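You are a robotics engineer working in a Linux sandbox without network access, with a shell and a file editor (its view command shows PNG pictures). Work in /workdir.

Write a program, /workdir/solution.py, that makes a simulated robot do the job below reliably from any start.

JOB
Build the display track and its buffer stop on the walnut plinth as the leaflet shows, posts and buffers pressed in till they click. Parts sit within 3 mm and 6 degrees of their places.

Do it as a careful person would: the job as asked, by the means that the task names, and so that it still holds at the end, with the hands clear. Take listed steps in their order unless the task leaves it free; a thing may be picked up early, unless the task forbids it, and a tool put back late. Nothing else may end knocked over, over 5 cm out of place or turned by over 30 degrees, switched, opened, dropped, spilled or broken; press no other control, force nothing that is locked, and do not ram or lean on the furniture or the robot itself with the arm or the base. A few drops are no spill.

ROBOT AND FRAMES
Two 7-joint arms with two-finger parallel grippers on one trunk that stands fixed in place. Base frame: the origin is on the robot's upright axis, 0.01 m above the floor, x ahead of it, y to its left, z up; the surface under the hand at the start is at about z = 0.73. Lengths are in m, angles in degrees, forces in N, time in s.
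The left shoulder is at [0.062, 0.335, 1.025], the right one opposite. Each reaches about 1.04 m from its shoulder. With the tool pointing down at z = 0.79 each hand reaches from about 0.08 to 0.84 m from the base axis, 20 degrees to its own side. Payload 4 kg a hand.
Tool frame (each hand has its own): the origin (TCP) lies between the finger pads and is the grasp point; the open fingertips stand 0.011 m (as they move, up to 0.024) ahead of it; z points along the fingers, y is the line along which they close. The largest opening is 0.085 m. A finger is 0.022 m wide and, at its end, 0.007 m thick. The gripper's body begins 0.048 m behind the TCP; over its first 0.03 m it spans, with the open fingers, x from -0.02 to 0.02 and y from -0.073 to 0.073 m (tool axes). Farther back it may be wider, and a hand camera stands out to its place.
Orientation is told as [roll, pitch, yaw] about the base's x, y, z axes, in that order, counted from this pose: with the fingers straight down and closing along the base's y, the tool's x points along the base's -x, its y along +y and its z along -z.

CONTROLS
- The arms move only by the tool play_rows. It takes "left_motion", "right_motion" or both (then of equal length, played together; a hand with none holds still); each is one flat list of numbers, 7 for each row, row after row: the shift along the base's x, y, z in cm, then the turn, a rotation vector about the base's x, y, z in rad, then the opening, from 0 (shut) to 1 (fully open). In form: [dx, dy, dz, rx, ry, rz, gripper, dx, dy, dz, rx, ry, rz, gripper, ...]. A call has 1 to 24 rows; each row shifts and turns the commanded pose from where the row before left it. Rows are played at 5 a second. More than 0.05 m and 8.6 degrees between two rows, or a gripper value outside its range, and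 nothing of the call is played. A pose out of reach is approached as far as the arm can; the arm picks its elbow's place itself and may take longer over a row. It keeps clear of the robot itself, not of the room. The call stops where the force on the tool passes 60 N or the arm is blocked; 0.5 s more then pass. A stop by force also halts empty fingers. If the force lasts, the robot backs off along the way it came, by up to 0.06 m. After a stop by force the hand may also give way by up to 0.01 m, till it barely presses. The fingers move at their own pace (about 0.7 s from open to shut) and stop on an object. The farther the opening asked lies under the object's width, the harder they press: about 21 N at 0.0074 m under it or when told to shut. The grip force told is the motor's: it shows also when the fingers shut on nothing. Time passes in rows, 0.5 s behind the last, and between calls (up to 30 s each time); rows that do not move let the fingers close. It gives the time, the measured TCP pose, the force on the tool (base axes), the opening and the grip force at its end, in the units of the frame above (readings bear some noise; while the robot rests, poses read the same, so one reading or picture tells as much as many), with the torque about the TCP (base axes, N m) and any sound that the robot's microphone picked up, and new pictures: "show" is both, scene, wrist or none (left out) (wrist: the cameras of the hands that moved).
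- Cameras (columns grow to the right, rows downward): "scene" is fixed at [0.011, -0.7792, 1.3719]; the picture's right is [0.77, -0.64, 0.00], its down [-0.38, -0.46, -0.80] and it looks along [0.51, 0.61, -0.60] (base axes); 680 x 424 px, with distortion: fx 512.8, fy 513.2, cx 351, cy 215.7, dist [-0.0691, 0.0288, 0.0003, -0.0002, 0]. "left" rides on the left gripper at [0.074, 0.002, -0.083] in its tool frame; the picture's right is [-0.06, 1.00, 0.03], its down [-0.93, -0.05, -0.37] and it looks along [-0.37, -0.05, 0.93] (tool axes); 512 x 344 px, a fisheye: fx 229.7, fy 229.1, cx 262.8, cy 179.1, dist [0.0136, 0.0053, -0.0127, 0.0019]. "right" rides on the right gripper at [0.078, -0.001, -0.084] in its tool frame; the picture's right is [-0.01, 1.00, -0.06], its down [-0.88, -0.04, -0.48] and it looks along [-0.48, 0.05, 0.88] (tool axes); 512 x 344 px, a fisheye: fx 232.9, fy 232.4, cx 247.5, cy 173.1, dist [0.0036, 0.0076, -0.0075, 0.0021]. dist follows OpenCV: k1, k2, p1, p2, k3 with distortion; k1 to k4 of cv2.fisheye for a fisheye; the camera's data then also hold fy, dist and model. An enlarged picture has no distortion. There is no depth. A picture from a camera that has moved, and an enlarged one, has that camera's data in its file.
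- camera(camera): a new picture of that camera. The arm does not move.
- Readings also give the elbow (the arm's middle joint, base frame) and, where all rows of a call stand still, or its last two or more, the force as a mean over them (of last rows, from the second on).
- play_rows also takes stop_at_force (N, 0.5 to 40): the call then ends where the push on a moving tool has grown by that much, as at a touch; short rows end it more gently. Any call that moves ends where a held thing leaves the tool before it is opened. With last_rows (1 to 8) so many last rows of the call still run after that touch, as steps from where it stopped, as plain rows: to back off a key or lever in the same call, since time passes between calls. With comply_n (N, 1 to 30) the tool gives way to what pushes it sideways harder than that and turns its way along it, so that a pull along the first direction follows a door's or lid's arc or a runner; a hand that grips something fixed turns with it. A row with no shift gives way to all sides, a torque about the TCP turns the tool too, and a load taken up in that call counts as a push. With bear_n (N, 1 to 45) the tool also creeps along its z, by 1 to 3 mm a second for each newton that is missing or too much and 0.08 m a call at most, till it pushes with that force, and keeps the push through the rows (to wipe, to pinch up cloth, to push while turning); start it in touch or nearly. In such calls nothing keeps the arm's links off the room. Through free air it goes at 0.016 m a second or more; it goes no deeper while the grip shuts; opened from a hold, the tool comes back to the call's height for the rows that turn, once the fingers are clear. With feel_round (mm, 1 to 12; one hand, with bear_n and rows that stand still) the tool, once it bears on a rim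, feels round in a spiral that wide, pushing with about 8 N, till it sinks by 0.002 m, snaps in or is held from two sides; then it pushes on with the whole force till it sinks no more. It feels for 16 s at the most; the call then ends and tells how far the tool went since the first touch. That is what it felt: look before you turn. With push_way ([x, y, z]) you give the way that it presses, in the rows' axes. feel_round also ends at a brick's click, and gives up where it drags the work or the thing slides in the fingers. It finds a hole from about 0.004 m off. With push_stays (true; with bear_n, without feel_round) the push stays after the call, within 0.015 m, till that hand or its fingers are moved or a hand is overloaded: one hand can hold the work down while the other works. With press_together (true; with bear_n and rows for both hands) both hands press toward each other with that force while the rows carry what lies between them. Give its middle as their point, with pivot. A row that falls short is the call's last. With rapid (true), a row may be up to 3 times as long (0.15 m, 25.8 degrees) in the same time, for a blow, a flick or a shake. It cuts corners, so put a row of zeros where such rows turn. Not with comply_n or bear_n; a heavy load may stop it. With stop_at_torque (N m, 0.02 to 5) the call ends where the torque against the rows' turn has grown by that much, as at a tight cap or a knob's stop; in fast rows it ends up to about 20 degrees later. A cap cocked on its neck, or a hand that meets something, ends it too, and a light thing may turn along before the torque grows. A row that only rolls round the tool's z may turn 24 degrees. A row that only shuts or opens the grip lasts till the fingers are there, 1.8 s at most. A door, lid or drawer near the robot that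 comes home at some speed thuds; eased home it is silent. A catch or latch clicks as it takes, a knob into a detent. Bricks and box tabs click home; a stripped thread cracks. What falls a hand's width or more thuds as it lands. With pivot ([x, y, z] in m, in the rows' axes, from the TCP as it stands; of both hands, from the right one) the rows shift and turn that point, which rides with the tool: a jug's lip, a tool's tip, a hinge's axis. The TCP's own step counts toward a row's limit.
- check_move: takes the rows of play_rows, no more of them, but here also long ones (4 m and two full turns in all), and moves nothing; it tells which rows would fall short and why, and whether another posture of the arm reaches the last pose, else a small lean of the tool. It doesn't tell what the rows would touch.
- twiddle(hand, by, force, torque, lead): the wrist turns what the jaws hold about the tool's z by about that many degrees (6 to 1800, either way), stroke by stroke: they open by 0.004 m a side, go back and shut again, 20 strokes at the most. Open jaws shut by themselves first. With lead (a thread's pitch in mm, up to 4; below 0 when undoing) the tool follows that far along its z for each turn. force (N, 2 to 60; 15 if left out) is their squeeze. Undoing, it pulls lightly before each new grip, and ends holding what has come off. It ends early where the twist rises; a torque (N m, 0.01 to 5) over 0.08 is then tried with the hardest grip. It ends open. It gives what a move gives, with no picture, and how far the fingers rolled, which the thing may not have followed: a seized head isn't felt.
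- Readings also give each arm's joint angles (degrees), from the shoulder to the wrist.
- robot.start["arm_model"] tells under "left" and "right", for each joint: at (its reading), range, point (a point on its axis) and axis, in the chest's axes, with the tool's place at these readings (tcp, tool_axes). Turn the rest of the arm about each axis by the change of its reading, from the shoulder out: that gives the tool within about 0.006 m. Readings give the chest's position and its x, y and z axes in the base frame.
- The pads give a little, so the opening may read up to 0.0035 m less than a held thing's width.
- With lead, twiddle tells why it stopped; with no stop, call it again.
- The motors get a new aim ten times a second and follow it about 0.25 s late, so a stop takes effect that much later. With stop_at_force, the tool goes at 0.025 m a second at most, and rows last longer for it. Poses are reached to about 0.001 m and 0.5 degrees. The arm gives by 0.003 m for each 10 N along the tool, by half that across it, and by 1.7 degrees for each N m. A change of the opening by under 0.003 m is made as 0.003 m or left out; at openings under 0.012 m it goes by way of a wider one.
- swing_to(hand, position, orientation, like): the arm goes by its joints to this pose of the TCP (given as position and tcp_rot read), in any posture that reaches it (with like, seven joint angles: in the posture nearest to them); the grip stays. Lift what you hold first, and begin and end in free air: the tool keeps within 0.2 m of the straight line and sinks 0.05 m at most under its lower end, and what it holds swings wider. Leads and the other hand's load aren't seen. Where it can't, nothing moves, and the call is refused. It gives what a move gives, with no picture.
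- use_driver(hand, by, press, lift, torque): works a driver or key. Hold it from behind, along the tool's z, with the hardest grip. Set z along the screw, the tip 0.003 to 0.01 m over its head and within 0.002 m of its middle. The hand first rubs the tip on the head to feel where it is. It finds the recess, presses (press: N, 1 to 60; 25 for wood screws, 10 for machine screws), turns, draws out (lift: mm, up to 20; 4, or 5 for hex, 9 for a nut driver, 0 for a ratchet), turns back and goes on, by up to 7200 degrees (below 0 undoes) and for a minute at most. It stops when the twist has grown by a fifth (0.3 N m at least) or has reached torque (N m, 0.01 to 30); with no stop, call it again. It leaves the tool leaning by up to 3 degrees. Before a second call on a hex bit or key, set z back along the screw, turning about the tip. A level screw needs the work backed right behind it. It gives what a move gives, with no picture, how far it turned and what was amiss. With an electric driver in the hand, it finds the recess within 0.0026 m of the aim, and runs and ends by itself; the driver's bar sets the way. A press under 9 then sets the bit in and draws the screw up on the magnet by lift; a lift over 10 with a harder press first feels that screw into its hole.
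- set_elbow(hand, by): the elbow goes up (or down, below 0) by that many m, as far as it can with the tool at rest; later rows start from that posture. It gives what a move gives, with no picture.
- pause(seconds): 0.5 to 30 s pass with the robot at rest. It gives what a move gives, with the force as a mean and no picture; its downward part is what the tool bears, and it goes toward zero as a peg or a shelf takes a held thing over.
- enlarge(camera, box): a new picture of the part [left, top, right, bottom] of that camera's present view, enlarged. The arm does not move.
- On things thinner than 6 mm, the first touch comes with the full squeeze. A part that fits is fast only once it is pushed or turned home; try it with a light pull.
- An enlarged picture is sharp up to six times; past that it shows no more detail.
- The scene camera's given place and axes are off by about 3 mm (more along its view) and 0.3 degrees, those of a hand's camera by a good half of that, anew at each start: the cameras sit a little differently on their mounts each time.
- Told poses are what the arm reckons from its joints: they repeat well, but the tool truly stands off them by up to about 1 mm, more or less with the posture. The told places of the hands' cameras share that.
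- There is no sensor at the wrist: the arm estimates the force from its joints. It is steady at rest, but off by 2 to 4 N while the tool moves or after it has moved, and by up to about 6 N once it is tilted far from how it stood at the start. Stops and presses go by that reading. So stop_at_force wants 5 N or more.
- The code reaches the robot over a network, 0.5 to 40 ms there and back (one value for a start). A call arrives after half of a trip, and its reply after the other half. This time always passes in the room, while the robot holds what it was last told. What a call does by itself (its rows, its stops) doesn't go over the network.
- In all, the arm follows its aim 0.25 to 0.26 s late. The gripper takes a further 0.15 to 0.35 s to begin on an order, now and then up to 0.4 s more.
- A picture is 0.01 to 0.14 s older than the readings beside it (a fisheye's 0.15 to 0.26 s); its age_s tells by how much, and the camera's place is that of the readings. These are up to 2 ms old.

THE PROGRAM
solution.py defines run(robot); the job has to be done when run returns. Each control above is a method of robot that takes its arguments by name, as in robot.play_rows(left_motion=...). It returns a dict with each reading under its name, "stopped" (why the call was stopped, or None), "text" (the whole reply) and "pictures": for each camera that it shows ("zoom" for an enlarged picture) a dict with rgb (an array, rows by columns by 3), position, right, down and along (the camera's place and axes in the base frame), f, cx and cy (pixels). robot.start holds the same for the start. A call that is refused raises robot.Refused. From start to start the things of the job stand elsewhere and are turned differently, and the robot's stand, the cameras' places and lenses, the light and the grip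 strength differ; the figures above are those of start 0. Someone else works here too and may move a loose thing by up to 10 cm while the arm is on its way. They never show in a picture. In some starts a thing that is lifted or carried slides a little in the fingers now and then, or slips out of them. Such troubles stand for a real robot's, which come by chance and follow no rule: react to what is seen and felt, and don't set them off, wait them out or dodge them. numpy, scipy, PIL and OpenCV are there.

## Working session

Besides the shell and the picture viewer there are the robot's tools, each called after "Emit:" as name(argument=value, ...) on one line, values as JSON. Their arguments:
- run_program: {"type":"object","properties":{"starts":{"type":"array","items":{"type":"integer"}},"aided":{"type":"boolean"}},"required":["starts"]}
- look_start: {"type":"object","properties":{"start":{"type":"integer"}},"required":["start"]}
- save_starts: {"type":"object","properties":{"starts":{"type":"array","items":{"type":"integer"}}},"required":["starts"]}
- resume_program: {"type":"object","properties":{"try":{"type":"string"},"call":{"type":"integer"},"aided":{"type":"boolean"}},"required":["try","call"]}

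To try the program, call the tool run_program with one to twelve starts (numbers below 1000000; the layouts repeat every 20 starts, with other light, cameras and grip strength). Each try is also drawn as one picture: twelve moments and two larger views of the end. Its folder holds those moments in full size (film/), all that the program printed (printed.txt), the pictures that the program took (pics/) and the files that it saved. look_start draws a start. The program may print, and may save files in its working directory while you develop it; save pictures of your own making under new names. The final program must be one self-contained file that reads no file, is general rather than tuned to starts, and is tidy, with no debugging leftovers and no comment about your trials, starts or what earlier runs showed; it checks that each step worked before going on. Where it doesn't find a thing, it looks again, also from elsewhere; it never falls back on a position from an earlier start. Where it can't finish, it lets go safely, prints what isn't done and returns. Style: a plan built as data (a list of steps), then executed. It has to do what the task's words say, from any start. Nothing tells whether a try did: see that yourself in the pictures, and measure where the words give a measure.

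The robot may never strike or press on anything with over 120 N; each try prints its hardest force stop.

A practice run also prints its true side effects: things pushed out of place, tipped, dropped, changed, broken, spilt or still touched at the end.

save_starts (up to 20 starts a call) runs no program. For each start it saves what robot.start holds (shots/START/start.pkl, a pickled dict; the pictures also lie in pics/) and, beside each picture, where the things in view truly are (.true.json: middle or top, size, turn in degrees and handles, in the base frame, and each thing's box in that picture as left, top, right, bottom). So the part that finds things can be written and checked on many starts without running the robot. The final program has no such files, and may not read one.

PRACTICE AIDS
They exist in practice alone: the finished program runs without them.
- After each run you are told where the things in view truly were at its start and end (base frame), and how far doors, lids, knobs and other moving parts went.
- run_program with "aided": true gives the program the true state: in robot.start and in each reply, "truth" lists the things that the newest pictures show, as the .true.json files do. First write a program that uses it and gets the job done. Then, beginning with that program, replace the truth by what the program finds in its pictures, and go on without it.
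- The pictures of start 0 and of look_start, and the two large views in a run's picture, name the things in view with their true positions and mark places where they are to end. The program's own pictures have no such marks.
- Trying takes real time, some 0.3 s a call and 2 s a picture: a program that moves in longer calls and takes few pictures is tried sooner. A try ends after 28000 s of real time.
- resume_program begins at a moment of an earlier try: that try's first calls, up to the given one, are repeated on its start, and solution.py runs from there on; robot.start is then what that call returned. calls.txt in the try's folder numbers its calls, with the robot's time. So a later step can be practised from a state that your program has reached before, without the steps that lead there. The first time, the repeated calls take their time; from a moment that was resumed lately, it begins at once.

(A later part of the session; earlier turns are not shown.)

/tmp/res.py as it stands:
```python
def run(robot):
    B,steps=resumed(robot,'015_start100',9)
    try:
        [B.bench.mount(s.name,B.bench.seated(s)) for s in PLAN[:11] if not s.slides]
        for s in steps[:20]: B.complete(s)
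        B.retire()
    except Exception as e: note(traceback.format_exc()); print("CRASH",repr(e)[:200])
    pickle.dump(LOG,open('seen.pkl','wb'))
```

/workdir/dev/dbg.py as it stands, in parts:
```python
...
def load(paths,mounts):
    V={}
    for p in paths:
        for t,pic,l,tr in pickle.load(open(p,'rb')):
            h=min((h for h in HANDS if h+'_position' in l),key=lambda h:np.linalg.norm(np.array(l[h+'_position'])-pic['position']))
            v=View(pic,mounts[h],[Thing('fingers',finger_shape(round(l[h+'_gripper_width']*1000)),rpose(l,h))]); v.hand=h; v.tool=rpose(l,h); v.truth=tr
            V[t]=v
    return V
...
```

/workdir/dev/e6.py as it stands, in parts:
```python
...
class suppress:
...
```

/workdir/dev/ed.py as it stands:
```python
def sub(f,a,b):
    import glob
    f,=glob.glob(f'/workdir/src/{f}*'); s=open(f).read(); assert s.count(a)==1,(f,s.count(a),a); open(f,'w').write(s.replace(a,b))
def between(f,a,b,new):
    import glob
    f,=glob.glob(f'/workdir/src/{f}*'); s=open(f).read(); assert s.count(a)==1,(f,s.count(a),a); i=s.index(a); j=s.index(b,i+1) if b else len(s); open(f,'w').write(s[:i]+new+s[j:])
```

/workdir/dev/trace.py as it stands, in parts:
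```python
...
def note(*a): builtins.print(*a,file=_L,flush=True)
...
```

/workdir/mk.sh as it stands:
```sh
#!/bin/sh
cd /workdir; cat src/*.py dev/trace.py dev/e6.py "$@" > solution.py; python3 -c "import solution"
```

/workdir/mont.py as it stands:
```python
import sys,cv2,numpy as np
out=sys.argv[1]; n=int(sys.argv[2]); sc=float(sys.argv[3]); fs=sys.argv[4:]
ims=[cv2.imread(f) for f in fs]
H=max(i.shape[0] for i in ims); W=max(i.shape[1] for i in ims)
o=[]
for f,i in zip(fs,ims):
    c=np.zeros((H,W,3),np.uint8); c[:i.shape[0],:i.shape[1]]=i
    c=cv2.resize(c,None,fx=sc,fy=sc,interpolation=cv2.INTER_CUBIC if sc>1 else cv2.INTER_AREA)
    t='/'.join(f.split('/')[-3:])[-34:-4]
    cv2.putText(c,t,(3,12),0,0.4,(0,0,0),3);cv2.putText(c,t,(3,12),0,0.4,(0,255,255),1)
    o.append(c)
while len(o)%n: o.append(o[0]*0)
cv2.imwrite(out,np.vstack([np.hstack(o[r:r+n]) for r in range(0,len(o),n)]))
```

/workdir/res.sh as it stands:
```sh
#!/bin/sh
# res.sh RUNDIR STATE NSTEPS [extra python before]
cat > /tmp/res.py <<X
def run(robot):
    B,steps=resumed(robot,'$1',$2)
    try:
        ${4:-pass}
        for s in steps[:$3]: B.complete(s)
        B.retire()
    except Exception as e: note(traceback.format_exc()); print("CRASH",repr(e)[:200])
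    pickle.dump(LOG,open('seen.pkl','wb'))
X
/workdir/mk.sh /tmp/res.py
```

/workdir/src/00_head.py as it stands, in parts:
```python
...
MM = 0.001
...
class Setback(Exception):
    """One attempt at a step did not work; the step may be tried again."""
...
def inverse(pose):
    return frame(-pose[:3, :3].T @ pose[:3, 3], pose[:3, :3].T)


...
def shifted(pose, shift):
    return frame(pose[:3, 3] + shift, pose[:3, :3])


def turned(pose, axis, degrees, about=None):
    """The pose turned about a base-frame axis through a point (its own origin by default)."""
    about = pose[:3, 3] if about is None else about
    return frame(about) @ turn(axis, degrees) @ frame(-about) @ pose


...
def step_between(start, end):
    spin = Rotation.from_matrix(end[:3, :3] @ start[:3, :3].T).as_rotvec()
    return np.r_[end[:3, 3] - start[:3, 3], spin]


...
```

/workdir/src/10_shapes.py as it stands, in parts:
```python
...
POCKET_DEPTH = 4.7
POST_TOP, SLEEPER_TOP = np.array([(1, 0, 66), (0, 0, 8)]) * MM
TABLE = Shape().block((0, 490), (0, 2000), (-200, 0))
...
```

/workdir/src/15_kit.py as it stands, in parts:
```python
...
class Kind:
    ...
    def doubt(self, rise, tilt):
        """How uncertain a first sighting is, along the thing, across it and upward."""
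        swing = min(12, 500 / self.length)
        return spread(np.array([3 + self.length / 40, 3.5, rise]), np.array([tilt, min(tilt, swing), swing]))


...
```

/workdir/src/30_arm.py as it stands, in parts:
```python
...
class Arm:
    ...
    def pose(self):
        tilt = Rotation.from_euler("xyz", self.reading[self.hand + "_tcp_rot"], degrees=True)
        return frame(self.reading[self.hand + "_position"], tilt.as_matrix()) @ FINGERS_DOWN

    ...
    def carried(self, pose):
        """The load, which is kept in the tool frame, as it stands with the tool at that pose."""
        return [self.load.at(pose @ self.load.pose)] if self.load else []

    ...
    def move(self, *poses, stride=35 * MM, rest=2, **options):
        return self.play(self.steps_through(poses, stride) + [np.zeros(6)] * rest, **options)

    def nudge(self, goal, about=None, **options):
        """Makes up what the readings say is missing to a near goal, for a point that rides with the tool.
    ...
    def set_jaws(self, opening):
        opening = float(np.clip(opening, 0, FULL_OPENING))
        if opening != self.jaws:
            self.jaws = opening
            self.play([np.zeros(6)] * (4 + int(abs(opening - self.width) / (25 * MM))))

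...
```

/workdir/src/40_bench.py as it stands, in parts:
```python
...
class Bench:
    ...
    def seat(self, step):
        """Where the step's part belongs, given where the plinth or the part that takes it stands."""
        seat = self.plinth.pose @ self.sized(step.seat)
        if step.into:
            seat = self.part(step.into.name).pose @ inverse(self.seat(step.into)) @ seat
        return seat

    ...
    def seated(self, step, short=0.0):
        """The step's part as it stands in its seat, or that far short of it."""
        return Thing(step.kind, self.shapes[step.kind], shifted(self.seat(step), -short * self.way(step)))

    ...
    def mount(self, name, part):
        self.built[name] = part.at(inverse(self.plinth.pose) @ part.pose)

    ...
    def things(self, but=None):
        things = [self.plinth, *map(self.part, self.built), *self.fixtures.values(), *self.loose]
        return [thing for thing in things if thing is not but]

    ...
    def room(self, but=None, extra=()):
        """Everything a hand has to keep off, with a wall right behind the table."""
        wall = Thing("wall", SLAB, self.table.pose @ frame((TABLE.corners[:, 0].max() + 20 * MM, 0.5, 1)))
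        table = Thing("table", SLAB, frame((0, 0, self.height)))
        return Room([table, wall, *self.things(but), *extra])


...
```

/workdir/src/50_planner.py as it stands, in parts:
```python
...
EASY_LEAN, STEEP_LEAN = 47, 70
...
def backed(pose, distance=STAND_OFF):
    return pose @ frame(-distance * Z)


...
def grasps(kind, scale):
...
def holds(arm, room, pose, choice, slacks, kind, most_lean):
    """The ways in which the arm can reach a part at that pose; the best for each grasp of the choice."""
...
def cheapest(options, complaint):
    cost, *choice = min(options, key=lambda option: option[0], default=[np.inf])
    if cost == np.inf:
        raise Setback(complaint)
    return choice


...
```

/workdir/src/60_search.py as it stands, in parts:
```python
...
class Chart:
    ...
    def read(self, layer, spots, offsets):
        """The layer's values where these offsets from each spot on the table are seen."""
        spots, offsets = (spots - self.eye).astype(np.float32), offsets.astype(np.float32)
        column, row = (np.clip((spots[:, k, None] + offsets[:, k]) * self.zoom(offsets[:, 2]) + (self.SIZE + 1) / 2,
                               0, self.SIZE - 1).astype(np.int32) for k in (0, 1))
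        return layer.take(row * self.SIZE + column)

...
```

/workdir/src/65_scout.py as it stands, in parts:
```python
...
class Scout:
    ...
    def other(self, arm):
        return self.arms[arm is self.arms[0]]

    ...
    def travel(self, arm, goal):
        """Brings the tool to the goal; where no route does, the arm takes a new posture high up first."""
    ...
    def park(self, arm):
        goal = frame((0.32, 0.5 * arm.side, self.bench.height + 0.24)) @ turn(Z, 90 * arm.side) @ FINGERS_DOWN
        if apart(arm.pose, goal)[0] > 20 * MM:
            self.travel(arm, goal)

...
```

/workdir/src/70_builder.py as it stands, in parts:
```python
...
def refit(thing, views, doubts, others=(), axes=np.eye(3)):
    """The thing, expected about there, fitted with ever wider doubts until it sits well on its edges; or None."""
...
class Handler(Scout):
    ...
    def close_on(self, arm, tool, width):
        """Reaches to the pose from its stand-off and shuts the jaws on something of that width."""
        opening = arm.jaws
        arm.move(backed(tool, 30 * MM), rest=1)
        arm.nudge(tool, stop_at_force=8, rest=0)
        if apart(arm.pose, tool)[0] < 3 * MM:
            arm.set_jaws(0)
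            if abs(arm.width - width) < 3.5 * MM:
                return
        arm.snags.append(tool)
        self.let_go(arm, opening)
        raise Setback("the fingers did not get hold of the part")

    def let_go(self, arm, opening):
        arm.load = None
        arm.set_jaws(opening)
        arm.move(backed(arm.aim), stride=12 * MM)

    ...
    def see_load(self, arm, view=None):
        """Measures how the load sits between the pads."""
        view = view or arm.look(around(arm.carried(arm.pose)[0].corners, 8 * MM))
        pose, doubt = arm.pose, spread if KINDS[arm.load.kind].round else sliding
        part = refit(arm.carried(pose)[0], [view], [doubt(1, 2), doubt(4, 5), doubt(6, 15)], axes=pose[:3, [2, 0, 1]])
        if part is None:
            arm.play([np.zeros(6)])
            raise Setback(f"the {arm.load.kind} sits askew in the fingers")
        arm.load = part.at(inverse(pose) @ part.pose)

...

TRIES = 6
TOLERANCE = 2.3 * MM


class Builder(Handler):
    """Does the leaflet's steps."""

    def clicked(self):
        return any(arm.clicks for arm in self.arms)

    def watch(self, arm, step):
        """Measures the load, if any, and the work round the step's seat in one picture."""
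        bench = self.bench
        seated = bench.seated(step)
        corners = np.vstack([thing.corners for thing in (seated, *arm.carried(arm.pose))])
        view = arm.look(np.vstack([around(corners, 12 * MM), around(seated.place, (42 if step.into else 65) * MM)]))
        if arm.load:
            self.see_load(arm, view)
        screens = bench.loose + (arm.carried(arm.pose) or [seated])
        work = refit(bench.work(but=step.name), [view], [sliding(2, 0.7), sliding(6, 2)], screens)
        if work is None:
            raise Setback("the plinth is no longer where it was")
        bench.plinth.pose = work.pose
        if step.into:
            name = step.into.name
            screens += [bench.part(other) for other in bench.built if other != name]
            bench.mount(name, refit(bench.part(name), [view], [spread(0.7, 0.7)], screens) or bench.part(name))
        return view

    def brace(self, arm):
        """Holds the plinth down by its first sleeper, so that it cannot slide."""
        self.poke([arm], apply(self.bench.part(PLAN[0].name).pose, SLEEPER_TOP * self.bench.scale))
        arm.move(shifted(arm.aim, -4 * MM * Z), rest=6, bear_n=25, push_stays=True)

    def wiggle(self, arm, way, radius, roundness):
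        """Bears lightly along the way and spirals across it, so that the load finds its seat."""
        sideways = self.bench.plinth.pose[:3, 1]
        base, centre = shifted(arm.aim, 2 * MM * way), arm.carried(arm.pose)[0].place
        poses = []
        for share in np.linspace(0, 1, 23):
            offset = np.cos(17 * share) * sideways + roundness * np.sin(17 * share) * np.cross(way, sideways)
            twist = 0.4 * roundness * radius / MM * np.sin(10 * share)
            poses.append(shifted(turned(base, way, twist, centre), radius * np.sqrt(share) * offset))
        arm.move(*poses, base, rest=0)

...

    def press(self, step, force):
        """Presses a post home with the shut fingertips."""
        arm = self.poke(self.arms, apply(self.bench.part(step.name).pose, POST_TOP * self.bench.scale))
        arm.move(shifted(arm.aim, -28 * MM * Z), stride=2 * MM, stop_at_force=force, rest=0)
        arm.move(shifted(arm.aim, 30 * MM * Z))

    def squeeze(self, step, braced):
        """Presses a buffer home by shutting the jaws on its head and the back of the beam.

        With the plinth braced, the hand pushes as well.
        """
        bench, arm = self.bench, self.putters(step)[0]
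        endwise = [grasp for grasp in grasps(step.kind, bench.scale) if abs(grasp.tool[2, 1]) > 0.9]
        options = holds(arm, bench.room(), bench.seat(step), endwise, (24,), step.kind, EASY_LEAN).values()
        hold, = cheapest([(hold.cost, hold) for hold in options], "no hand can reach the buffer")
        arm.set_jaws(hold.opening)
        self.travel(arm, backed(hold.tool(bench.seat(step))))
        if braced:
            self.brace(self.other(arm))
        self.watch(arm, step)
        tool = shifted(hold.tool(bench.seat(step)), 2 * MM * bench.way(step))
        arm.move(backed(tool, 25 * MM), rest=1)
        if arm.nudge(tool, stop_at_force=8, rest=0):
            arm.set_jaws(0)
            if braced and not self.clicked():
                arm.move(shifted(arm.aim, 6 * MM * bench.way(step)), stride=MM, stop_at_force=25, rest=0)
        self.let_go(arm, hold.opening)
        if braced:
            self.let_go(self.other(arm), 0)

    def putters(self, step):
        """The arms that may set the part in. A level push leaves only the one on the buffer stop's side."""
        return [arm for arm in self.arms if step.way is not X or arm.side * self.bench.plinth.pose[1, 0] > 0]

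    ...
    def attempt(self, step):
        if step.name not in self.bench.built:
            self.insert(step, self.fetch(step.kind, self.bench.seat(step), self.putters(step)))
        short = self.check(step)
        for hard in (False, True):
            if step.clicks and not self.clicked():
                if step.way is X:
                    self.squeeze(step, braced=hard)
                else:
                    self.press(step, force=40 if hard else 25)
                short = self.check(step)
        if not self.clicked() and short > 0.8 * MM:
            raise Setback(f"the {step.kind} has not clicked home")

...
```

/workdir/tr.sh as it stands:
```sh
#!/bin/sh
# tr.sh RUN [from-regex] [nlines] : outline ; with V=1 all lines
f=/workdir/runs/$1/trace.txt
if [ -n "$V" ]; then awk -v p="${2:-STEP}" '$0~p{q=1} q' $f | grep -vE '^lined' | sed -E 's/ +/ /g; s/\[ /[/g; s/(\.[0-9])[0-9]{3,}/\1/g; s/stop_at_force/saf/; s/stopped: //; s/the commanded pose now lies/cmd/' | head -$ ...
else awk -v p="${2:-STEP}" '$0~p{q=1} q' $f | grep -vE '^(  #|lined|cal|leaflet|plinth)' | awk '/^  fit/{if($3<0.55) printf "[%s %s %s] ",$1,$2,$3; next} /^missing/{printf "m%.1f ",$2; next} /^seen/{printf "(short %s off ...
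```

```bash
cd /workdir/runs; for spec in "009_start6 #17[2-9]|#18[0-6]" "009_start8 #17[4-9]|#18[0-8]"; do set -- $spec; echo "== $1"; awk -v p="$2" '$0~p{q=1} q{print} /snap/{if(q) exit}' $1/trace.txt | grep -v lined | sed -E 's/ +/ /g; s/\| (right|left) joints allow[^]]*\]/|/; s/stop_at_force/saf/; s/J7 [-0-9.]+//' | cut -c1-130; done
```

```text
== 009_start6
 #172 t262 r n3 d[ 0.25 -1.88 0.4 ] -> [558.5 -15.9 838.3] F[1.6 1.4 0. ] w18.4 g24.5  | 
 #173 t263 r n3 d[-0.07 -0.88 -0.61] -> [558.9 -16.8 837.8] F[0.6 1.3 0.1] w18.4 g25.0  | 
 #174 t266 r n9 d[ 0.5 -12.82 -0.12] {'saf': 7} -> [559.6 -29.2 838.1] F[0.9 2.9 0.6] w18.4 g24.6  | 
short [ 0.43 -2.57 0.42 -1.3 -7.09 -4.55]
 #175 t267 r n4 d[0. 0. 0.] -> [558.8 -30.3 838.2] F[ 0.7 -0.3 0.3] w25.9 g0.1  | 
 #176 t269 r n6 d[-0.76 -0.41 44.99] -> [558. -30.1 882.6] F[ 1.1 0. -0.9] w25.9 g0.1  | 
 fit41 buffer 0.75 moved [-0.12 -2.39 0.33] [-0.3 -0.02 -0.05]
seen [ 0.34 -0.29 -2.38] [-0.04 -0.3 0. ]
 #178 t271 r n5 d[0. 0. 0.] -> [558.1 -30.1 882.7] F[ 1.1 -0.1 -0.7] w52.0 g0.1  | 
 #180 t275 r n14 d[ 2.57 -12.8 -3.46] -> [560.3 -43.5 879.1] F[ 0. 1. -1.3] w52.0 g0.2  | 
 #181 t277 r n5 d[ 0.86 0.12 -44.8 ] {'saf': 8} -> [561.2 -43.3 833.7] F[ 1.5 -0.3 0.9] w52.0 g0.0  | 
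 #182 t278 r n2 d[0. 0. 0.] -> [561.3 -43.3 834. ] F[ 1.3 -0.2 0.6] w52.0 g0.0  | 
 #184 t280 r n4 d[0. 0. 0.] -> [561.9 -44.2 834.3] F[ 1.3 -1.9 -0.7] w35.6 g3.0  | 
 #185 t286 r n4 d[0. 0. 0.] -> [561.5 -43.8 834.5] F[ 0.9 -0.6 -0.5] w33.1 g11.3  | 
 #186 t292 r n5 d[0. 0. 0.] -> [561.7 -43.4 834.6] F[ 1.5 -2.4 0.6] w29.5 g24.6  | heard: snap
== 009_start8
 #174 t276 r n3 d[-1.6 -2.44 -1.57] -> [579.4 36.5 834.9] F[-0.7 1.2 0.4] w18.8 g32.4  | 
 #175 t277 r n3 d[ 0.61 -1.63 0.42] -> [580.2 35.4 835. ] F[-0.8 1.4 0.3] w18.8 g32.6  | 
 #176 t278 r n3 d[-0.11 -1.53 0.31] -> [579.7 33.9 835.4] F[-1.2 1.4 0.5] w18.8 g32.4  | 
 #177 t280 r n9 d[ 1.4 -13.08 -0.17] {'saf': 7} -> [581. 22.6 836.6] F[-0.6 4.1 1.5] w18.8 g33.1  | 
short [ 0.13 -1.21 1.35 4.77 -7.97 0.66]
 #178 t282 r n4 d[0. 0. 0.] -> [581.3 20.6 835.4] F[-0.7 1.1 0.9] w26.4 g0.1  | 
 #179 t284 r n6 d[-0.31 -0.44 45. ] -> [581.1 19.7 880.6] F[-1.4 0.8 0.3] w26.4 g0.1  | 
 fit41 buffer 0.71 moved [ 0.66 -2.02 1.21] [-0.56 -0.05 0.48]
seen [ 1.22 0.5 -2.06] [ 0.48 -0.56 -0. ]
 #181 t286 r n5 d[0. 0. 0.] -> [581.1 19.6 880.6] F[-1.3 0.7 -0.2] w52.4 g0.1  | 
 #183 t289 r n14 d[ -0.63 -14.78 -8.74] -> [579.8 5.5 871.9] F[-0.8 1.2 0.1] w52.4 g0.1  | 
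 #184 t292 r n5 d[ 2.38 1.49 -39.91] {'saf': 8} -> [582. 6.3 831.5] F[-1.1 -0.4 0.1] w52.4 g0.1  | 
 #185 t293 r n2 d[0. 0. 0.] -> [582.1 6.4 831.7] F[-1.2 -0.4 0.1] w52.4 g0.1  | 
 #187 t294 r n4 d[0. 0. 0.] -> [582.8 4.6 831.7] F[-0.6 -3.1 0.2] w35.2 g2.2  | 
 #188 t296 r n4 d[0. 0. 0.] -> [583.2 4.8 832. ] F[-0.3 -3.2 0.1] w30.4 g6.1  | heard: snap
```

```bash
cd /workdir && cp -r src src_bak016 && python3 - <<'E'
exec(open('dev/ed.py').read())
sub('70','''        part = refit(arm.carried(pose)[0], [view], [doubt(1, 2), doubt(4, 5), doubt(6, 15)], axes=pose[:3, [2, 0, 1]])
''','''        part = refit(arm.carried(pose)[0], [view], [doubt(1, 2), doubt(4, 5), doubt(6, 15)],
                     self.bench.things(), pose[:3, [2, 0, 1]])
''')
between('70','TRIES = 6','class Builder','''TRIES = 6
TOLERANCE = 2.3 * MM
WIGGLES = (0, 1.3 * MM, 2.4 * MM)


class Insertion:
    """An arm's load on its way into a step's seat. Lengths count along that way, short of the seat."""

    def __init__(self, bench, step, hold):
        self.bench, self.step, self.arm, self.spin = bench, step, hold.arm, hold.spin
        self.depth = step.depth * MM * bench.scale

    @property
    def way(self):
        return self.bench.way(self.step)

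    @property
    def short(self):
        return step_between(self.arm.pose, self.tool(0))[:3] @ self.way

    def tool(self, short):
        return shifted(self.bench.seat(self.step) @ self.spin @ inverse(self.arm.load.pose), -short * self.way)

    def line_up(self):
        for short in self.depth + np.array([4, 2]) * MM:
            self.arm.nudge(self.tool(short), self.bench.seated(self.step, short).place, rest=1)
            note("lined", short * 1000, step_between(self.tool(0) @ self.arm.load.pose, self.arm.pose @ self.arm.load.pose) * 1000)

    def go_to(self, short, stride, **options):
        self.arm.move(shifted(self.arm.aim, (self.short - short) * self.way), stride=stride, rest=0, **options)
        note("missing", self.short * 1000)

    def wiggle(self, radius, lean):
        """Leans that far along the way and spirals across it, so that the load finds its seat.

        A part that is half in already is only moved from side to side.
        """
        way, sideways, roundness = self.way, self.bench.plinth.pose[:3, 1], self.short > self.depth / 2
        base, centre = shifted(self.arm.aim, lean * way), self.arm.carried(self.arm.pose)[0].place
        poses = []
        for share in np.linspace(0, 1, 23):
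            offset = np.cos(17 * share) * sideways + roundness * np.sin(17 * share) * np.cross(way, sideways)
            twist = 0.4 * roundness * radius / MM * np.sin(10 * share)
            poses.append(shifted(turned(base, way, twist, centre), radius * np.sqrt(share) * offset))
        if radius:
            self.arm.move(*poses, base, rest=0)


''')
between('70','    def wiggle(self, arm, way','    def press(self','''    def lower(self, insertion):
        """Lowers the load into its seat, firmly if it has to click; tells whether it went in."""
        clicks, firm = insertion.step.clicks, float(np.clip(0.45 * insertion.arm.grip, 10, 20))
        for radius in WIGGLES:
            insertion.wiggle(radius, 2 * MM)
            insertion.go_to(-4 * MM, 2 * MM, stop_at_force=7)
            if clicks and not self.clicked():
                insertion.go_to(-(2 + 0.3 * firm) * MM, 2 * MM, stop_at_force=firm)
            if self.clicked() or insertion.short < (insertion.depth - 2 * MM if clicks else 1.5 * MM):
                return True
        return False

    def slide_in(self, insertion):
        """Pushes a buffer into the beam, far enough to stay by itself; tells whether it went in.

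        The push is light, for it would tip the posts. If the plinth slides away from it, the other hand holds that.
        """
        helper = self.other(insertion.arm)
        for tried, radius in enumerate((0, *WIGGLES)):
            if tried == 1:
                self.brace(helper)
            insertion.wiggle(radius, 0.5 * MM)
            insertion.go_to(insertion.depth - 5 * MM, 0.5 * MM, stop_at_force=7)
            with suppress(Setback):
                self.watch(insertion.arm, insertion.step)
            entered = not insertion.arm.load or insertion.short < insertion.depth - 2.8 * MM
            note("missing", insertion.arm.load and insertion.short * 1000)
            if entered:
                break
        if tried:
            self.let_go(helper, 0)
        return entered

    def insert(self, step, hold):
        """Brings the load into its seat and lets go."""
        arm, insertion = hold.arm, Insertion(self.bench, step, hold)
        enter = self.slide_in if step.way is X else self.lower
        self.travel(arm, shifted(insertion.tool(insertion.depth + 7 * MM), 18 * MM * Z))
        self.watch(arm, step)
        for hand in self.arms:
            hand.clicks = 0
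        for _ in range(4):
            arm.move(insertion.tool(insertion.depth + 7 * MM), stride=10 * MM)
            self.watch(arm, step)
            insertion.line_up()
            if enter(insertion):
                self.bench.mount(step.name, self.bench.seated(step))
                return self.let_go(arm, hold.opening)
            insertion.go_to(insertion.depth + 3 * MM, 5 * MM)
        raise Setback(f"the {step.kind} does not go into its seat")

''')
between('70','    def squeeze(self','    def putters','''    def squeeze(self, step):
        """Presses a buffer home by shutting the jaws on its head and the back of the beam."""
        bench, arm = self.bench, self.putters(step)[0]
        endwise = [grasp for grasp in grasps(step.kind, bench.scale) if abs(grasp.tool[2, 1]) > 0.9]
        options = holds(arm, bench.room(), bench.seat(step), endwise, (24,), step.kind, EASY_LEAN).values()
        hold, = cheapest([(hold.cost, hold) for hold in options], "no hand can reach the buffer")
        self.park(self.other(arm))
        arm.set_jaws(hold.opening)
        self.travel(arm, backed(hold.tool(bench.seat(step))))
        self.watch(arm, step)
        tool = shifted(hold.tool(bench.seat(step)), MM * bench.way(step))
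        arm.move(backed(tool, 25 * MM), rest=1)
        if arm.nudge(tool, stop_at_force=8, rest=0):
            arm.set_jaws(0)
        self.let_go(arm, hold.opening)

''')
sub('70','self.squeeze(step, braced=hard)','self.squeeze(step)')
E
./res.sh 015_start100 9 20 "[B.bench.mount(s.name,B.bench.seated(s)) for s in PLAN[:11] if not s.slides]"
```

```text
(no output)
```

Emit:
resume_program(try="015_start100", call=444)

```text
start 100: the program ran to its end; ended at 731 s after 80 calls; force stops 0; side effects: none; picture: runs/017_start100/film.png
truly, at the start (base frame, m): walnut track plinth middle [0.501, -0.116, 0.741], turned -98.0 degrees; oak sleeper middle [0.406, 0.111, 0.738], turned -100.0 degrees; oak sleeper middle [0.481, 0.221, 0.738], turned -37.0 degrees; oak sleeper middle [0.532, 0.307, 0.738], turned 94.0 degrees; oak sleeper middle [0.369, 0.214, 0.738], turned 47.0 degrees; oak sleeper middle [0.399, 0.285, 0.738], turned 75.0 degrees; oak sleeper middle [0.722, 0.139, 0.738], turned 98.0 degrees; black rail middle [0.365, -0.056, 0.746], turned -98.0 degrees; black rail middle [0.404, -0.067, 0.746], turned -98.0 degrees; red stop beam middle [0.385, -0.459, 0.737], turned -43.0 degrees; brass stop lantern middle [0.708, -0.365, 0.75], turned -35.0 degrees; buffer stop post middle [0.49, -0.368, 0.777], turned 78.0 degrees; buffer stop post middle [0.547, -0.38, 0.777], turned 78.0 degrees; black buffer middle [0.443, -0.333, 0.738], turned -47.0 degrees; black buffer middle [0.333, -0.277, 0.739], turned -115.0 degrees; buffer parts holder middle [0.512, -0.403, 0.738], turned -102.0 degrees
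truly, at the end (base frame, m): walnut track plinth middle [0.5, -0.122, 0.741], turned -99.0 degrees; oak sleeper middle [0.524, 0.024, 0.754], turned -99.0 degrees; oak sleeper middle [0.487, -0.206, 0.754], turned 81.0 degrees; oak sleeper middle [0.509, -0.068, 0.754], turned -99.0 degrees; oak sleeper middle [0.502, -0.114, 0.754], turned 81.0 degrees; oak sleeper middle [0.516, -0.022, 0.754], turned 81.0 degrees; oak sleeper middle [0.494, -0.16, 0.754], turned -99.0 degrees; black rail middle [0.542, -0.099, 0.766], turned 81.0 degrees; black rail middle [0.467, -0.089, 0.766], turned -99.0 degrees; red stop beam middle [0.478, -0.255, 0.816], turned 169.0 degrees; brass stop lantern middle [0.708, -0.365, 0.75], turned -35.0 degrees; buffer stop post middle [0.423, -0.254, 0.782], turned -99.0 degrees; buffer stop post middle [0.531, -0.274, 0.783], turned -99.0 degrees; black buffer middle [0.513, -0.242, 0.816], turned 171.0 degrees; black buffer middle [0.333, -0.277, 0.739], turned -115.0 degrees; walnut piston crosshead middle [0.373, 0.586, 0.751], turned -60.0 degrees
buffer 1: the plinth is no longer where it was
buffer 1: the plinth is no longer where it was
buffer 1: the plinth is no longer where it was
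buffer 1: the plinth is no longer where it was
buffer 1: the plinth is no longer where it was
buffer 1: the plinth is no longer where it was
CRASH Setback('buffer 1 failed 6 times')
```

```bash
cd /workdir && V=1 W=150 ./tr.sh 017_start100 "#457" 62 | sed -E 's/J7 [-0-9.]+//; s/stopped in row ([0-9]+).*FORCE.*/FORCE@\1/'
```

```text
 #457 t663 r n23 d[91.49 126.74 43.69] -> [518.1 -206.3 847.1] F[1.4 1.6 2.2] w20.4 g71.6  | 
 fit2 buffer 0.58 moved [0.2 -0.09 0.46] [-0.02 0. 0.15]
 fit3 buffer 0.59 moved [0.16 -0.24 0.72] [-0.02 0. 0.17]
 fit4 work 0.60 moved [-1.06 -0.29 0.27] [0.04 0.12 -0.15]
 fit5 work 0.60 moved [-1.06 -0.29 0.27] [0.04 0.12 -0.15]
 fit6 beam 0.90 moved [-0.1 -0.08 0.35] [0.24 -0.13 0.06]
 #459 t664 r n4 d[-1.55 -0.3 -16.99] -> [516.5 -206.5 830.2] F[2. 1.2 1.3] w20.4 g70.4  | 
 fit7 buffer 0.69 moved [0.21 -0.06 -0.04] [0.12 -0.02 -0.02]
 fit8 work 0.63 moved [0.25 0.17 0.28] [0.02 0.13 0.02]
 fit9 beam 0.85 moved [-0.05 -0.06 0.19] [0.16 0.06 0.01]
 #461 t666 r n2 d[0.69 -4.22 0.31] -> [517.5 -210.6 830.4] F[1.5 1.4 0.8] w20.4 g70.7  | 
 #462 t666 r n2 d[-0.62 -2.07 0.06] -> [516.8 -212.3 830.3] F[2.1 1.6 0.6] w20.4 g71.0  | 
 #463 t670 r n15 d[-1.17 -7.26 -0.05] {'saf': 7} -> [515.3 -219.1 830.7] F[1.1 4.9 0.7] w20.4 g70.9  | 
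missing 5.0
 #464 t671 r n2 d[0. 0. 0.] -> [515.4 -219.1 830.6] F[1.3 4.4 0.8] w20.4 g70.6  | 
 fit10 buffer 0.65 moved [-0.2 -0.03 0.28] [-0.01 0. 0.05]
 fit11 work 0.58 moved [-0.38 -2.57 0.73] [0.3 0.25 -0.35]
 fit12 work 0.58 moved [-0.35 -2.58 0.74] [0.29 0.25 -0.37]
 fit13 beam 0.82 moved [0.03 -0.08 0.31] [0.09 -0.15 -0.35]
missing 8.4
 #466 t673 l n4 d[0. 0. 0.] -> [319.6 500.2 967.7] F[0.8 0.4 -0.1] w0.0 g51.4  | 
 #468 t677 l n18 d[204.84 -472.99 -155.52] -> [524.8 26.5 811.6] F[-1.2 0.2 0.9] w0.0 g51.8  | 
 #469 t678 l n2 d[-0.36 0.71 -20.42] -> [524.9 27.8 791. ] F[-0.7 -0.6 0.8] w0.0 g51.5  | 
 #470 t680 l n7 d[0. 0. -4.] {'bear_n': 25, 'push_stays': True} -> [525.2 26.5 785.7] F[-5.7 3.4 24.2] w0.0 g60.9  | 
 #471 t682 r n8 d[-0.65 -3.75 -0.05] {'saf': 7} -> [514.6 -221.7 831.4] F[1.7 6.9 1.4] w20.4 g70.6  | 
missing 5.7
 #472 t683 r n2 d[0. 0. 0.] -> [514.6 -221.9 831.5] F[1.6 6.8 1.5] w20.4 g71.0  | 
 fit14 buffer 0.68 moved [-0.26 0.3 -0.04] [-0.07 0.01 -0.01]
 fit15 work 0.39 moved [-0.76 -0.87 1.16] [0.37 0.1 0.13]
 fit16 work 0.39 moved [-0.79 -0.85 1.16] [0.39 0.15 0.15]
 fit17 beam 0.79 moved [-0.31 -0.45 0.34] [1.01 -0.36 -1.31]
missing 8.3
 #474 t688 r n24 d[-0.1 -0.49 -0.02] -> [514.2 -222.7 832.1] F[1.7 5.9 1.7] w20.4 g71.1  | 
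 #475 t690 r n6 d[-0.56 -2.86 -0.1 ] {'saf': 7} -> [514. -224.1 832.4] F[1.9 7.4 1.9] w20.4 g70.7  | 
missing 6.1
 #476 t691 r n2 d[0. 0. 0.] -> [514. -224.2 832.5] F[1.9 7.3 1.9] w20.4 g70.7  | 
 fit18 buffer 0.69 moved [0.18 -0.13 -0.16] [0.11 -0.02 -0.02]
 fit19 work 0.29 moved [0.1 -2.84 1.19] [-0.05 0.12 -0.26]
 fit20 work 0.28 moved [0.09 -2.91 1.18] [-0.08 0.12 -0.26]
suppressed the plinth is no longer where it was
missing 5.8
 #478 t693 l n6 d[-0. 0. 45.] -> [524.5 27.9 816.5] F[0.5 0.9 -0.2] w0.0 g52.4  | 
 #479 t695 r n4 d[0. 0. 0.] -> [514.2 -225.6 832.6] F[0.9 2.3 0.7] w28.8 g0.2  | 
 #480 t697 r n6 d[-0.09 -0.23 45. ] -> [513.8 -228.3 875.6] F[0.9 1.8 0. ] w28.8 g0.0  | 
 fit21 work 0.30 moved [0.42 -1.67 -0.19] [-0.44 0.2 -0.17]
 fit22 work 0.29 moved [0.56 -1.21 -0.69] [-0.17 0.24 -0.11]
PRINT buffer 1: the plinth is no longer where it was
 #482 t698 l n1 d[0. 0. 0.] -> [524.5 27.9 816.4] F[0.4 0.8 -0.3] w0.0 g51.7  | 
 #483 t699 r n1 d[0. 0. 0.] -> [513.7 -228.4 875.4] F[0.9 1.9 -0.3] w28.8 g0.1  | 
 #485 t703 l n18 d[-204.5 472.1 152.1] -> [319.1 499.4 968.7] F[-0.9 0.7 0.5] w0.0 g51.5  | 
 #487 t705 r n8 d[6.46 168.79 111.66] -> [520. -59.8 986.8] F[0.6 0.4 1. ] w28.8 g0.0  | 
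 #488 t707 r n6 d[0. 0. 0.] -> [520. -59.8 986.9] F[0.6 0.4 0.9] w85.3 g0.0  | 
 fit23 work 0.62 moved [-0.43 -3.37 -0.96] [-0.06 -0.09 -0.01]
STEP buffer 1 call 489 state 1 cpu 4 missing {}
 #491 t709 r n6 d[5.94 -132.97 13.2 ] -> [526.2 -192.6 1000.3] F[0.4 2.7 1. ] w85.3 g0.0  | 
 fit24 work 0.29 moved [1.13 1.24 -0.35] [0.12 -0.18 -0.21]
 fit25 work 0.29 moved [1.15 1.23 -0.36] [0.11 -0.18 -0.22]
PRINT buffer 1: the plinth is no longer where it was
 #493 t710 l n1 d[0. 0. 0.] -> [319.4 499. 968.6] F[-0.9 0.4 0.7] w0.0 g52.0  | 
 #494 t711 r n1 d[0. 0. 0.] -> [526.3 -192.4 1000.2] F[0.5 2.6 0.9] w85.3 g0.0  | 
 #496 t713 r n6 d[-6.57 129.42 -15.26] -> [520.2 -63.1 985. ] F[0.8 0.9 0.5] w85.3 g0.0  | 
 fit26 work 0.61 moved [0.01 -0.14 -0.92] [-0.02 -0.08 -0.02]
```

```bash
cd /workdir && grep -E -A3 "snap" runs/015_start100/trace.txt | sed -E 's/ +/ /g; s/J7 [-0-9.]+//; s/stopped: stopped in row ([0-9]+).*FORCE.*/FORCE@\1/' | cut -c1-150; grep -B3 snap runs/015_start100/trace.txt | sed -E 's/ +/ /g; s/J7 [-0-9.]+//; s/stopped: stopped in row ([0-9]+).*FORCE.*/FORCE@\1/' | grep -v snap| cut -c1-150; grep "seen post" runs/015_start100/trace.txt; python3 mont.py /tmp/m.png 2 0.7 runs/017_start100/f007.jpg runs/017_start100/f011.jpg runs/017_start100/f015.jpg runs/017_start100/f021.jpg
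```

```text
 #381 t541 r n8 d[ -0.01 0. -15.93] {'stop_at_force': 7} -> [ 532.2 -266.3 809.1] F[1.8 2.8 1.9] w12.8 g71.1  | heard: snap stopped in row 8 (right ha
missing 0.32564866675720316
 #382 t543 r n4 d[0. 0. 0.] -> [ 532. -266.9 808.9] F[0.7 1. 1.5] w19.1 g0.1  | 
 #383 t545 r n6 d[-0.28 -0.75 44.99] -> [ 531.8 -267.4 853.8] F[ 1.1 2.4 -0.4] w19.1 g0.1  | 
--
 #403 t573 r n6 d[ -0.01 0.02 -11.87] {'stop_at_force': 20.0} -> [ 423.9 -247.9 808.4] F[-4. -1.7 18.7] w12.8 g70.5  | heard: snap
missing 0.7735868607651123
 #404 t575 r n4 d[0. 0. 0.] -> [ 423.7 -247.8 808.4] F[-0.4 0.3 0.6] w19.1 g0.0  | 
 #405 t577 r n6 d[ 0.1 0.62 45. ] -> [ 423.1 -246.6 845.2] F[0.4 1. 1.2] w19.1 g0.0  | 
lined 13.596365059972719 [ 0.39 0.46 13.91 13.12 -4.16 2.14]
 #380 t539 r n2 d[-0.38 -0.46 -2.31] -> [ 532.3 -267. 820.6] F[-0.4 1.5 1.4] w12.8 g70.1  | 
lined 11.596365059972719 [-0.11 -0.64 11.81 13.12 -4.16 2.14]
--
lined 11.596365059972719 [-0.19 0.35 10.89 -5.04 3.15 3.58]
 #402 t571 r n8 d[ -0.01 0.02 -14.97] {'stop_at_force': 7} -> [ 423.9 -247.5 811.5] F[ 0. 0.3 -1.3] w12.8 g70.8  | stopped in row 6 (right hand): FORC
missing 3.872957373203772
seen post 1 [-0.42  0.03  1.46] [ 0.04  0.32 -0.14] short 1.5 off 0.5
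seen post 2 [-0.6   0.14  1.14] [-0.25 -0.66 -0.03] short 1.1 off 1.5
```

View /tmp/m.png

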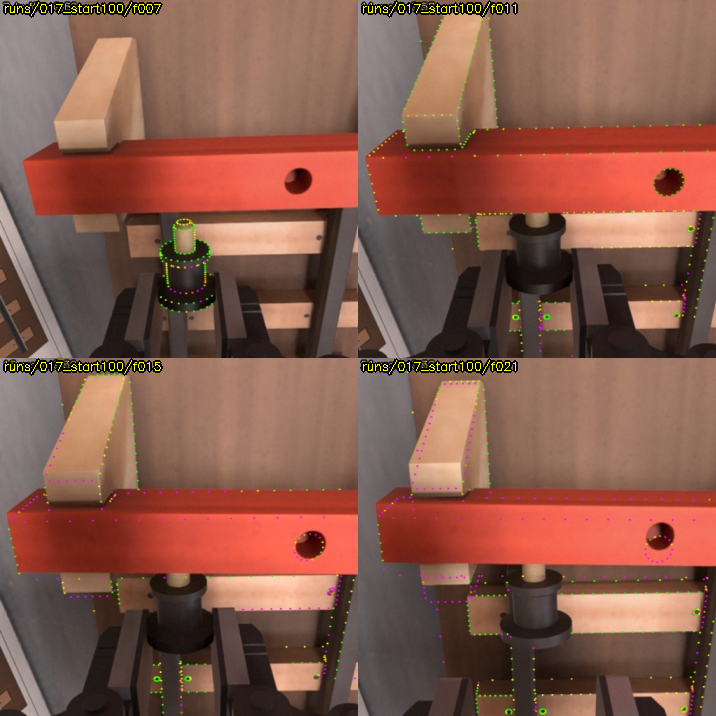

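```bash
cd /workdir && python3 - <<'E'
exec(open('dev/ed.py').read())
between('70','    def brace(self','    def lower','')
between('70','    def slide_in(self','    def insert','''    def slide_in(self, insertion):
        """Sticks a buffer's peg into the beam, far enough to stay by itself; tells whether it went in.

        The plinth is left free to give way, for a firm push would tip the posts.
        """
        for radius in WIGGLES:
            insertion.wiggle(radius, MM)
            insertion.go_to(insertion.depth - 4 * MM, MM, stop_at_force=7)
            with suppress(Setback):
                self.watch(insertion.arm, insertion.step)
            note("missing", insertion.arm.load and insertion.short * 1000)
            if not insertion.arm.load or insertion.short < insertion.depth - 0.7 * MM:
                return True
        return False

''')
sub('10','POST_TOP, SLEEPER_TOP = np.array([(1, 0, 66), (0, 0, 8)]) * MM','POST_TOP = np.array([1, 0, 66]) * MM')
E
./res.sh 015_start100 9 20 "[B.bench.mount(s.name,B.bench.seated(s)) for s in PLAN[:11] if not s.slides]"
```

```text
(no output)
```

Emit:
resume_program(try="015_start100", call=444)

```text
start 100: the program ran to its end; ended at 787 s after 90 calls; force stops 0; side effects: none; picture: runs/018_start100/film.png
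truly, at the start (base frame, m): walnut track plinth middle [0.501, -0.116, 0.741], turned -98.0 degrees; oak sleeper middle [0.406, 0.111, 0.738], turned -100.0 degrees; oak sleeper middle [0.481, 0.221, 0.738], turned -37.0 degrees; oak sleeper middle [0.532, 0.307, 0.738], turned 94.0 degrees; oak sleeper middle [0.369, 0.214, 0.738], turned 47.0 degrees; oak sleeper middle [0.399, 0.285, 0.738], turned 75.0 degrees; oak sleeper middle [0.722, 0.139, 0.738], turned 98.0 degrees; black rail middle [0.365, -0.056, 0.746], turned -98.0 degrees; black rail middle [0.404, -0.067, 0.746], turned -98.0 degrees; red stop beam middle [0.385, -0.459, 0.737], turned -43.0 degrees; brass stop lantern middle [0.708, -0.365, 0.75], turned -35.0 degrees; buffer stop post middle [0.49, -0.368, 0.777], turned 78.0 degrees; buffer stop post middle [0.547, -0.38, 0.777], turned 78.0 degrees; black buffer middle [0.443, -0.333, 0.738], turned -47.0 degrees; black buffer middle [0.333, -0.277, 0.739], turned -115.0 degrees; buffer parts holder middle [0.512, -0.403, 0.738], turned -102.0 degrees
truly, at the end (base frame, m): walnut track plinth middle [0.5, -0.12, 0.741], turned -99.0 degrees; oak sleeper middle [0.523, 0.027, 0.754], turned -99.0 degrees; oak sleeper middle [0.487, -0.203, 0.754], turned 81.0 degrees; oak sleeper middle [0.509, -0.066, 0.754], turned -99.0 degrees; oak sleeper middle [0.502, -0.112, 0.754], turned 81.0 degrees; oak sleeper middle [0.516, -0.02, 0.754], turned 81.0 degrees; oak sleeper middle [0.495, -0.157, 0.754], turned -99.0 degrees; black rail middle [0.542, -0.096, 0.766], turned 81.0 degrees; black rail middle [0.467, -0.086, 0.766], turned -99.0 degrees; red stop beam middle [0.48, -0.248, 0.813], turned 171.0 degrees; brass stop lantern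 middle [0.48, -0.247, 0.835], turned 74.0 degrees; buffer stop post middle [0.424, -0.25, 0.781], turned -99.0 degrees; buffer stop post middle [0.532, -0.268, 0.781], turned -99.0 degrees; black buffer middle [0.513, -0.241, 0.813], turned 167.0 degrees; black buffer middle [0.451, -0.231, 0.813], turned -7.0 degrees; walnut piston crosshead middle [0.373, 0.586, 0.751], turned -60.0 degrees
```

```bash
cd /workdir && ./tr.sh 018_start100; grep -E "snap|saf|stop_at" runs/018_start100/trace.txt | sed -E 's/ +/ /g; s/J7 [-0-9.]+//; s/stopped: stopped in row ([0-9]+).*FORCE.*/FORCE@\1/; s/stop_at_force/saf/; s/-> \[[^]]*\]//' | cut -c1-130
```

```text
STEP buffer 1 call 444 state 0 cpu 0 | PLAN buffer at [440 -335 737] up [0.98 0. 0.19] right lean 11 c4 -> right lean 0 c2 | m7.8 m8.8 [fit16 buffer 0.20] [fit17 buffer 0.21] [fit18 buffer 0.32] [fit19 buffer 0.33] (short 8.5 off 0.4) [fit21 work 0.50] [fit22 work 0.53] [fit24 work 0.37] [fit25 work 0.35] (short 0.0 off 0.5) 
STEP buffer 2 call 479 state 1 cpu 5 | PLAN buffer at [330 -279 737] up [0.98 -0. 0.19] right lean 4 c2 -> right lean 16 c7 | [fit30 buffer 0.53] [fit31 buffer 0.50] [fit32 buffer 0.50] [fit34 beam 0.00] [fit35 buffer 0.51] [fit36 buffer 0.51] [fit37 buffer 0.51] [fit39 beam 0.00] m6.6 [fit40 buffer 0.50] [fit41 buffer 0.50] [fit42 buffer 0.50] [fit44 beam 0.00] m6.4 [fit47 beam 0.44] [fit48 buffer 0.15] [fit49 buffer 0.19] [fit50 buffer 0.27] [fit51 buffer 0.53] [fit52 buffer 0.53] (short 6.9 off 1.6) (short 0.1 off 0.8) 
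STEP lantern call 511 state 2 cpu 8 | PLAN lantern at [707 -364 748] up [-0.01 0.01 1. ] right lean 30 c12 -> right lean 30 c12 | m0.4 (short -0.0 off 0.8) 

 #453 t654 r n1 d[ -6.36 0.76 -29.24] {'saf': 8}  F[1.4 0.1 1.4] w35.3 g0.0  | 
 #463 t668 r n6 d[-0.82 -5.06 -0.04] {'saf': 7}  F[2.3 4.6 0.8] w20.4 g70.7  | 
 #475 t687 r n1 d[ -0.35 1.78 -24.61] {'saf': 8}  F[0.7 0. 0.4] w52.7 g0.1  | 
 #476 t694 r n6 d[0. 0. 0.]  F[ 0.4 -2.6 4.8] w33.2 g70.7  | heard: snap
 #486 t711 r n1 d[ -2.08 -0.38 -30.17] {'saf': 8}  F[1. 0.2 0.9] w35.7 g0.0  | 
 #496 t724 r n6 d[-0.93 -5.37 0.1 ] {'saf': 7}  F[1.6 4.8 0.8] w20.8 g70.4  | 
 #507 t738 r n1 d[ 0.6 -0.85 -25.31] {'saf': 8}  F[1.3 0.1 1.9] w52.7 g0.0  | 
 #508 t744 r n6 d[0. 0. 0.]  F[ 0.6 -1.3 3.8] w33.2 g70.5  | heard: snap
 #517 t763 r n1 d[ 6.49 13.47 -26.4 ] {'saf': 8}  F[-0.2 -0.5 1.4] w28.8 g0.1  | 
 #527 t778 r n8 d[ 0.01 -0.36 -15.68] {'saf': 7}  F[2.1 1.9 1.5] w14.7 g71.1  | stopped in row 8 (right hand): FORCE's line, as fa
```

View /workdir/runs/018_start100/film.png

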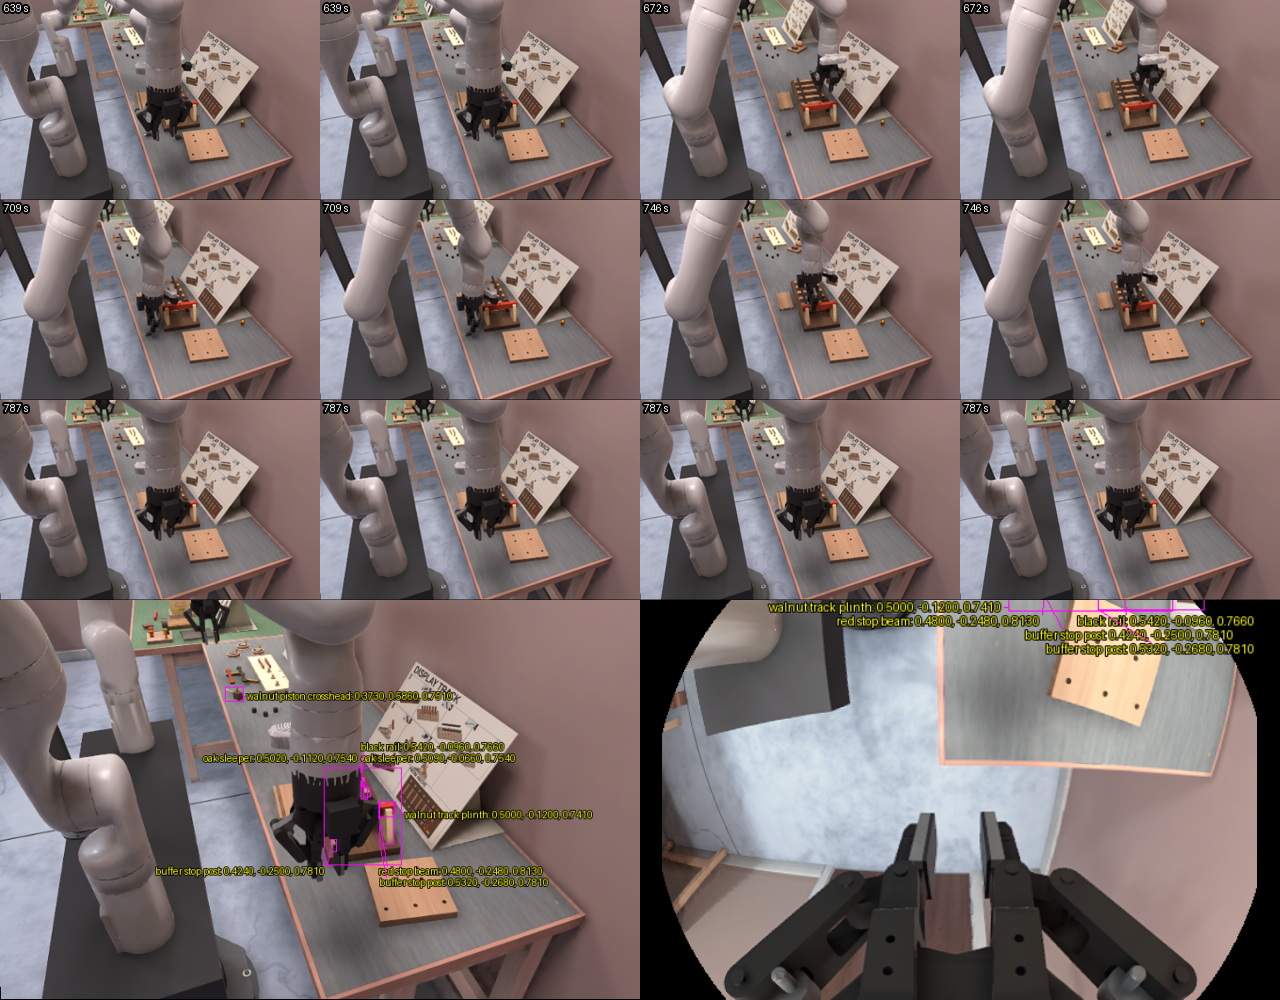

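```bash
cd /workdir && grep -E "fit(21|22|23|24|25|26|27|33|34) " runs/018_start100/trace.txt; python3 mont.py /tmp/m.png 3 0.7 runs/018_start100/f022.jpg runs/018_start100/f024.jpg runs/018_start100/f038.jpg
```

```text
  fit21 work 0.50 moved [ 0.28 -0.18  0.9 ] [0.32 0.09 0.05]
  fit22 work 0.53 moved [ 0.09 -0.18  0.92] [0.31 0.14 0.09]
  fit23 beam 0.83 moved [ 0.04 -0.05 -0.16] [-0.27  0.34 -0.15]
  fit24 work 0.37 moved [-0.66 -0.63 -1.16] [-0.19  0.1   0.14]
  fit25 work 0.35 moved [-0.11  0.13 -0.17] [-0.28  0.15 -0.47]
  fit26 beam 0.85 moved [-0.11  1.38 -0.1 ] [-0.81  0.24 -0.25]
  fit27 buffer 0.65 moved [ 0.31 -0.05 -0.31] [ 0.08 -0.01  0.11]
  fit33 work 0.77 moved [ 0.74 -1.74 -0.04] [-0.05 -0.17 -0.07]
  fit34 beam 0.00 moved [0. 0. 0.] [0. 0. 0.]
```

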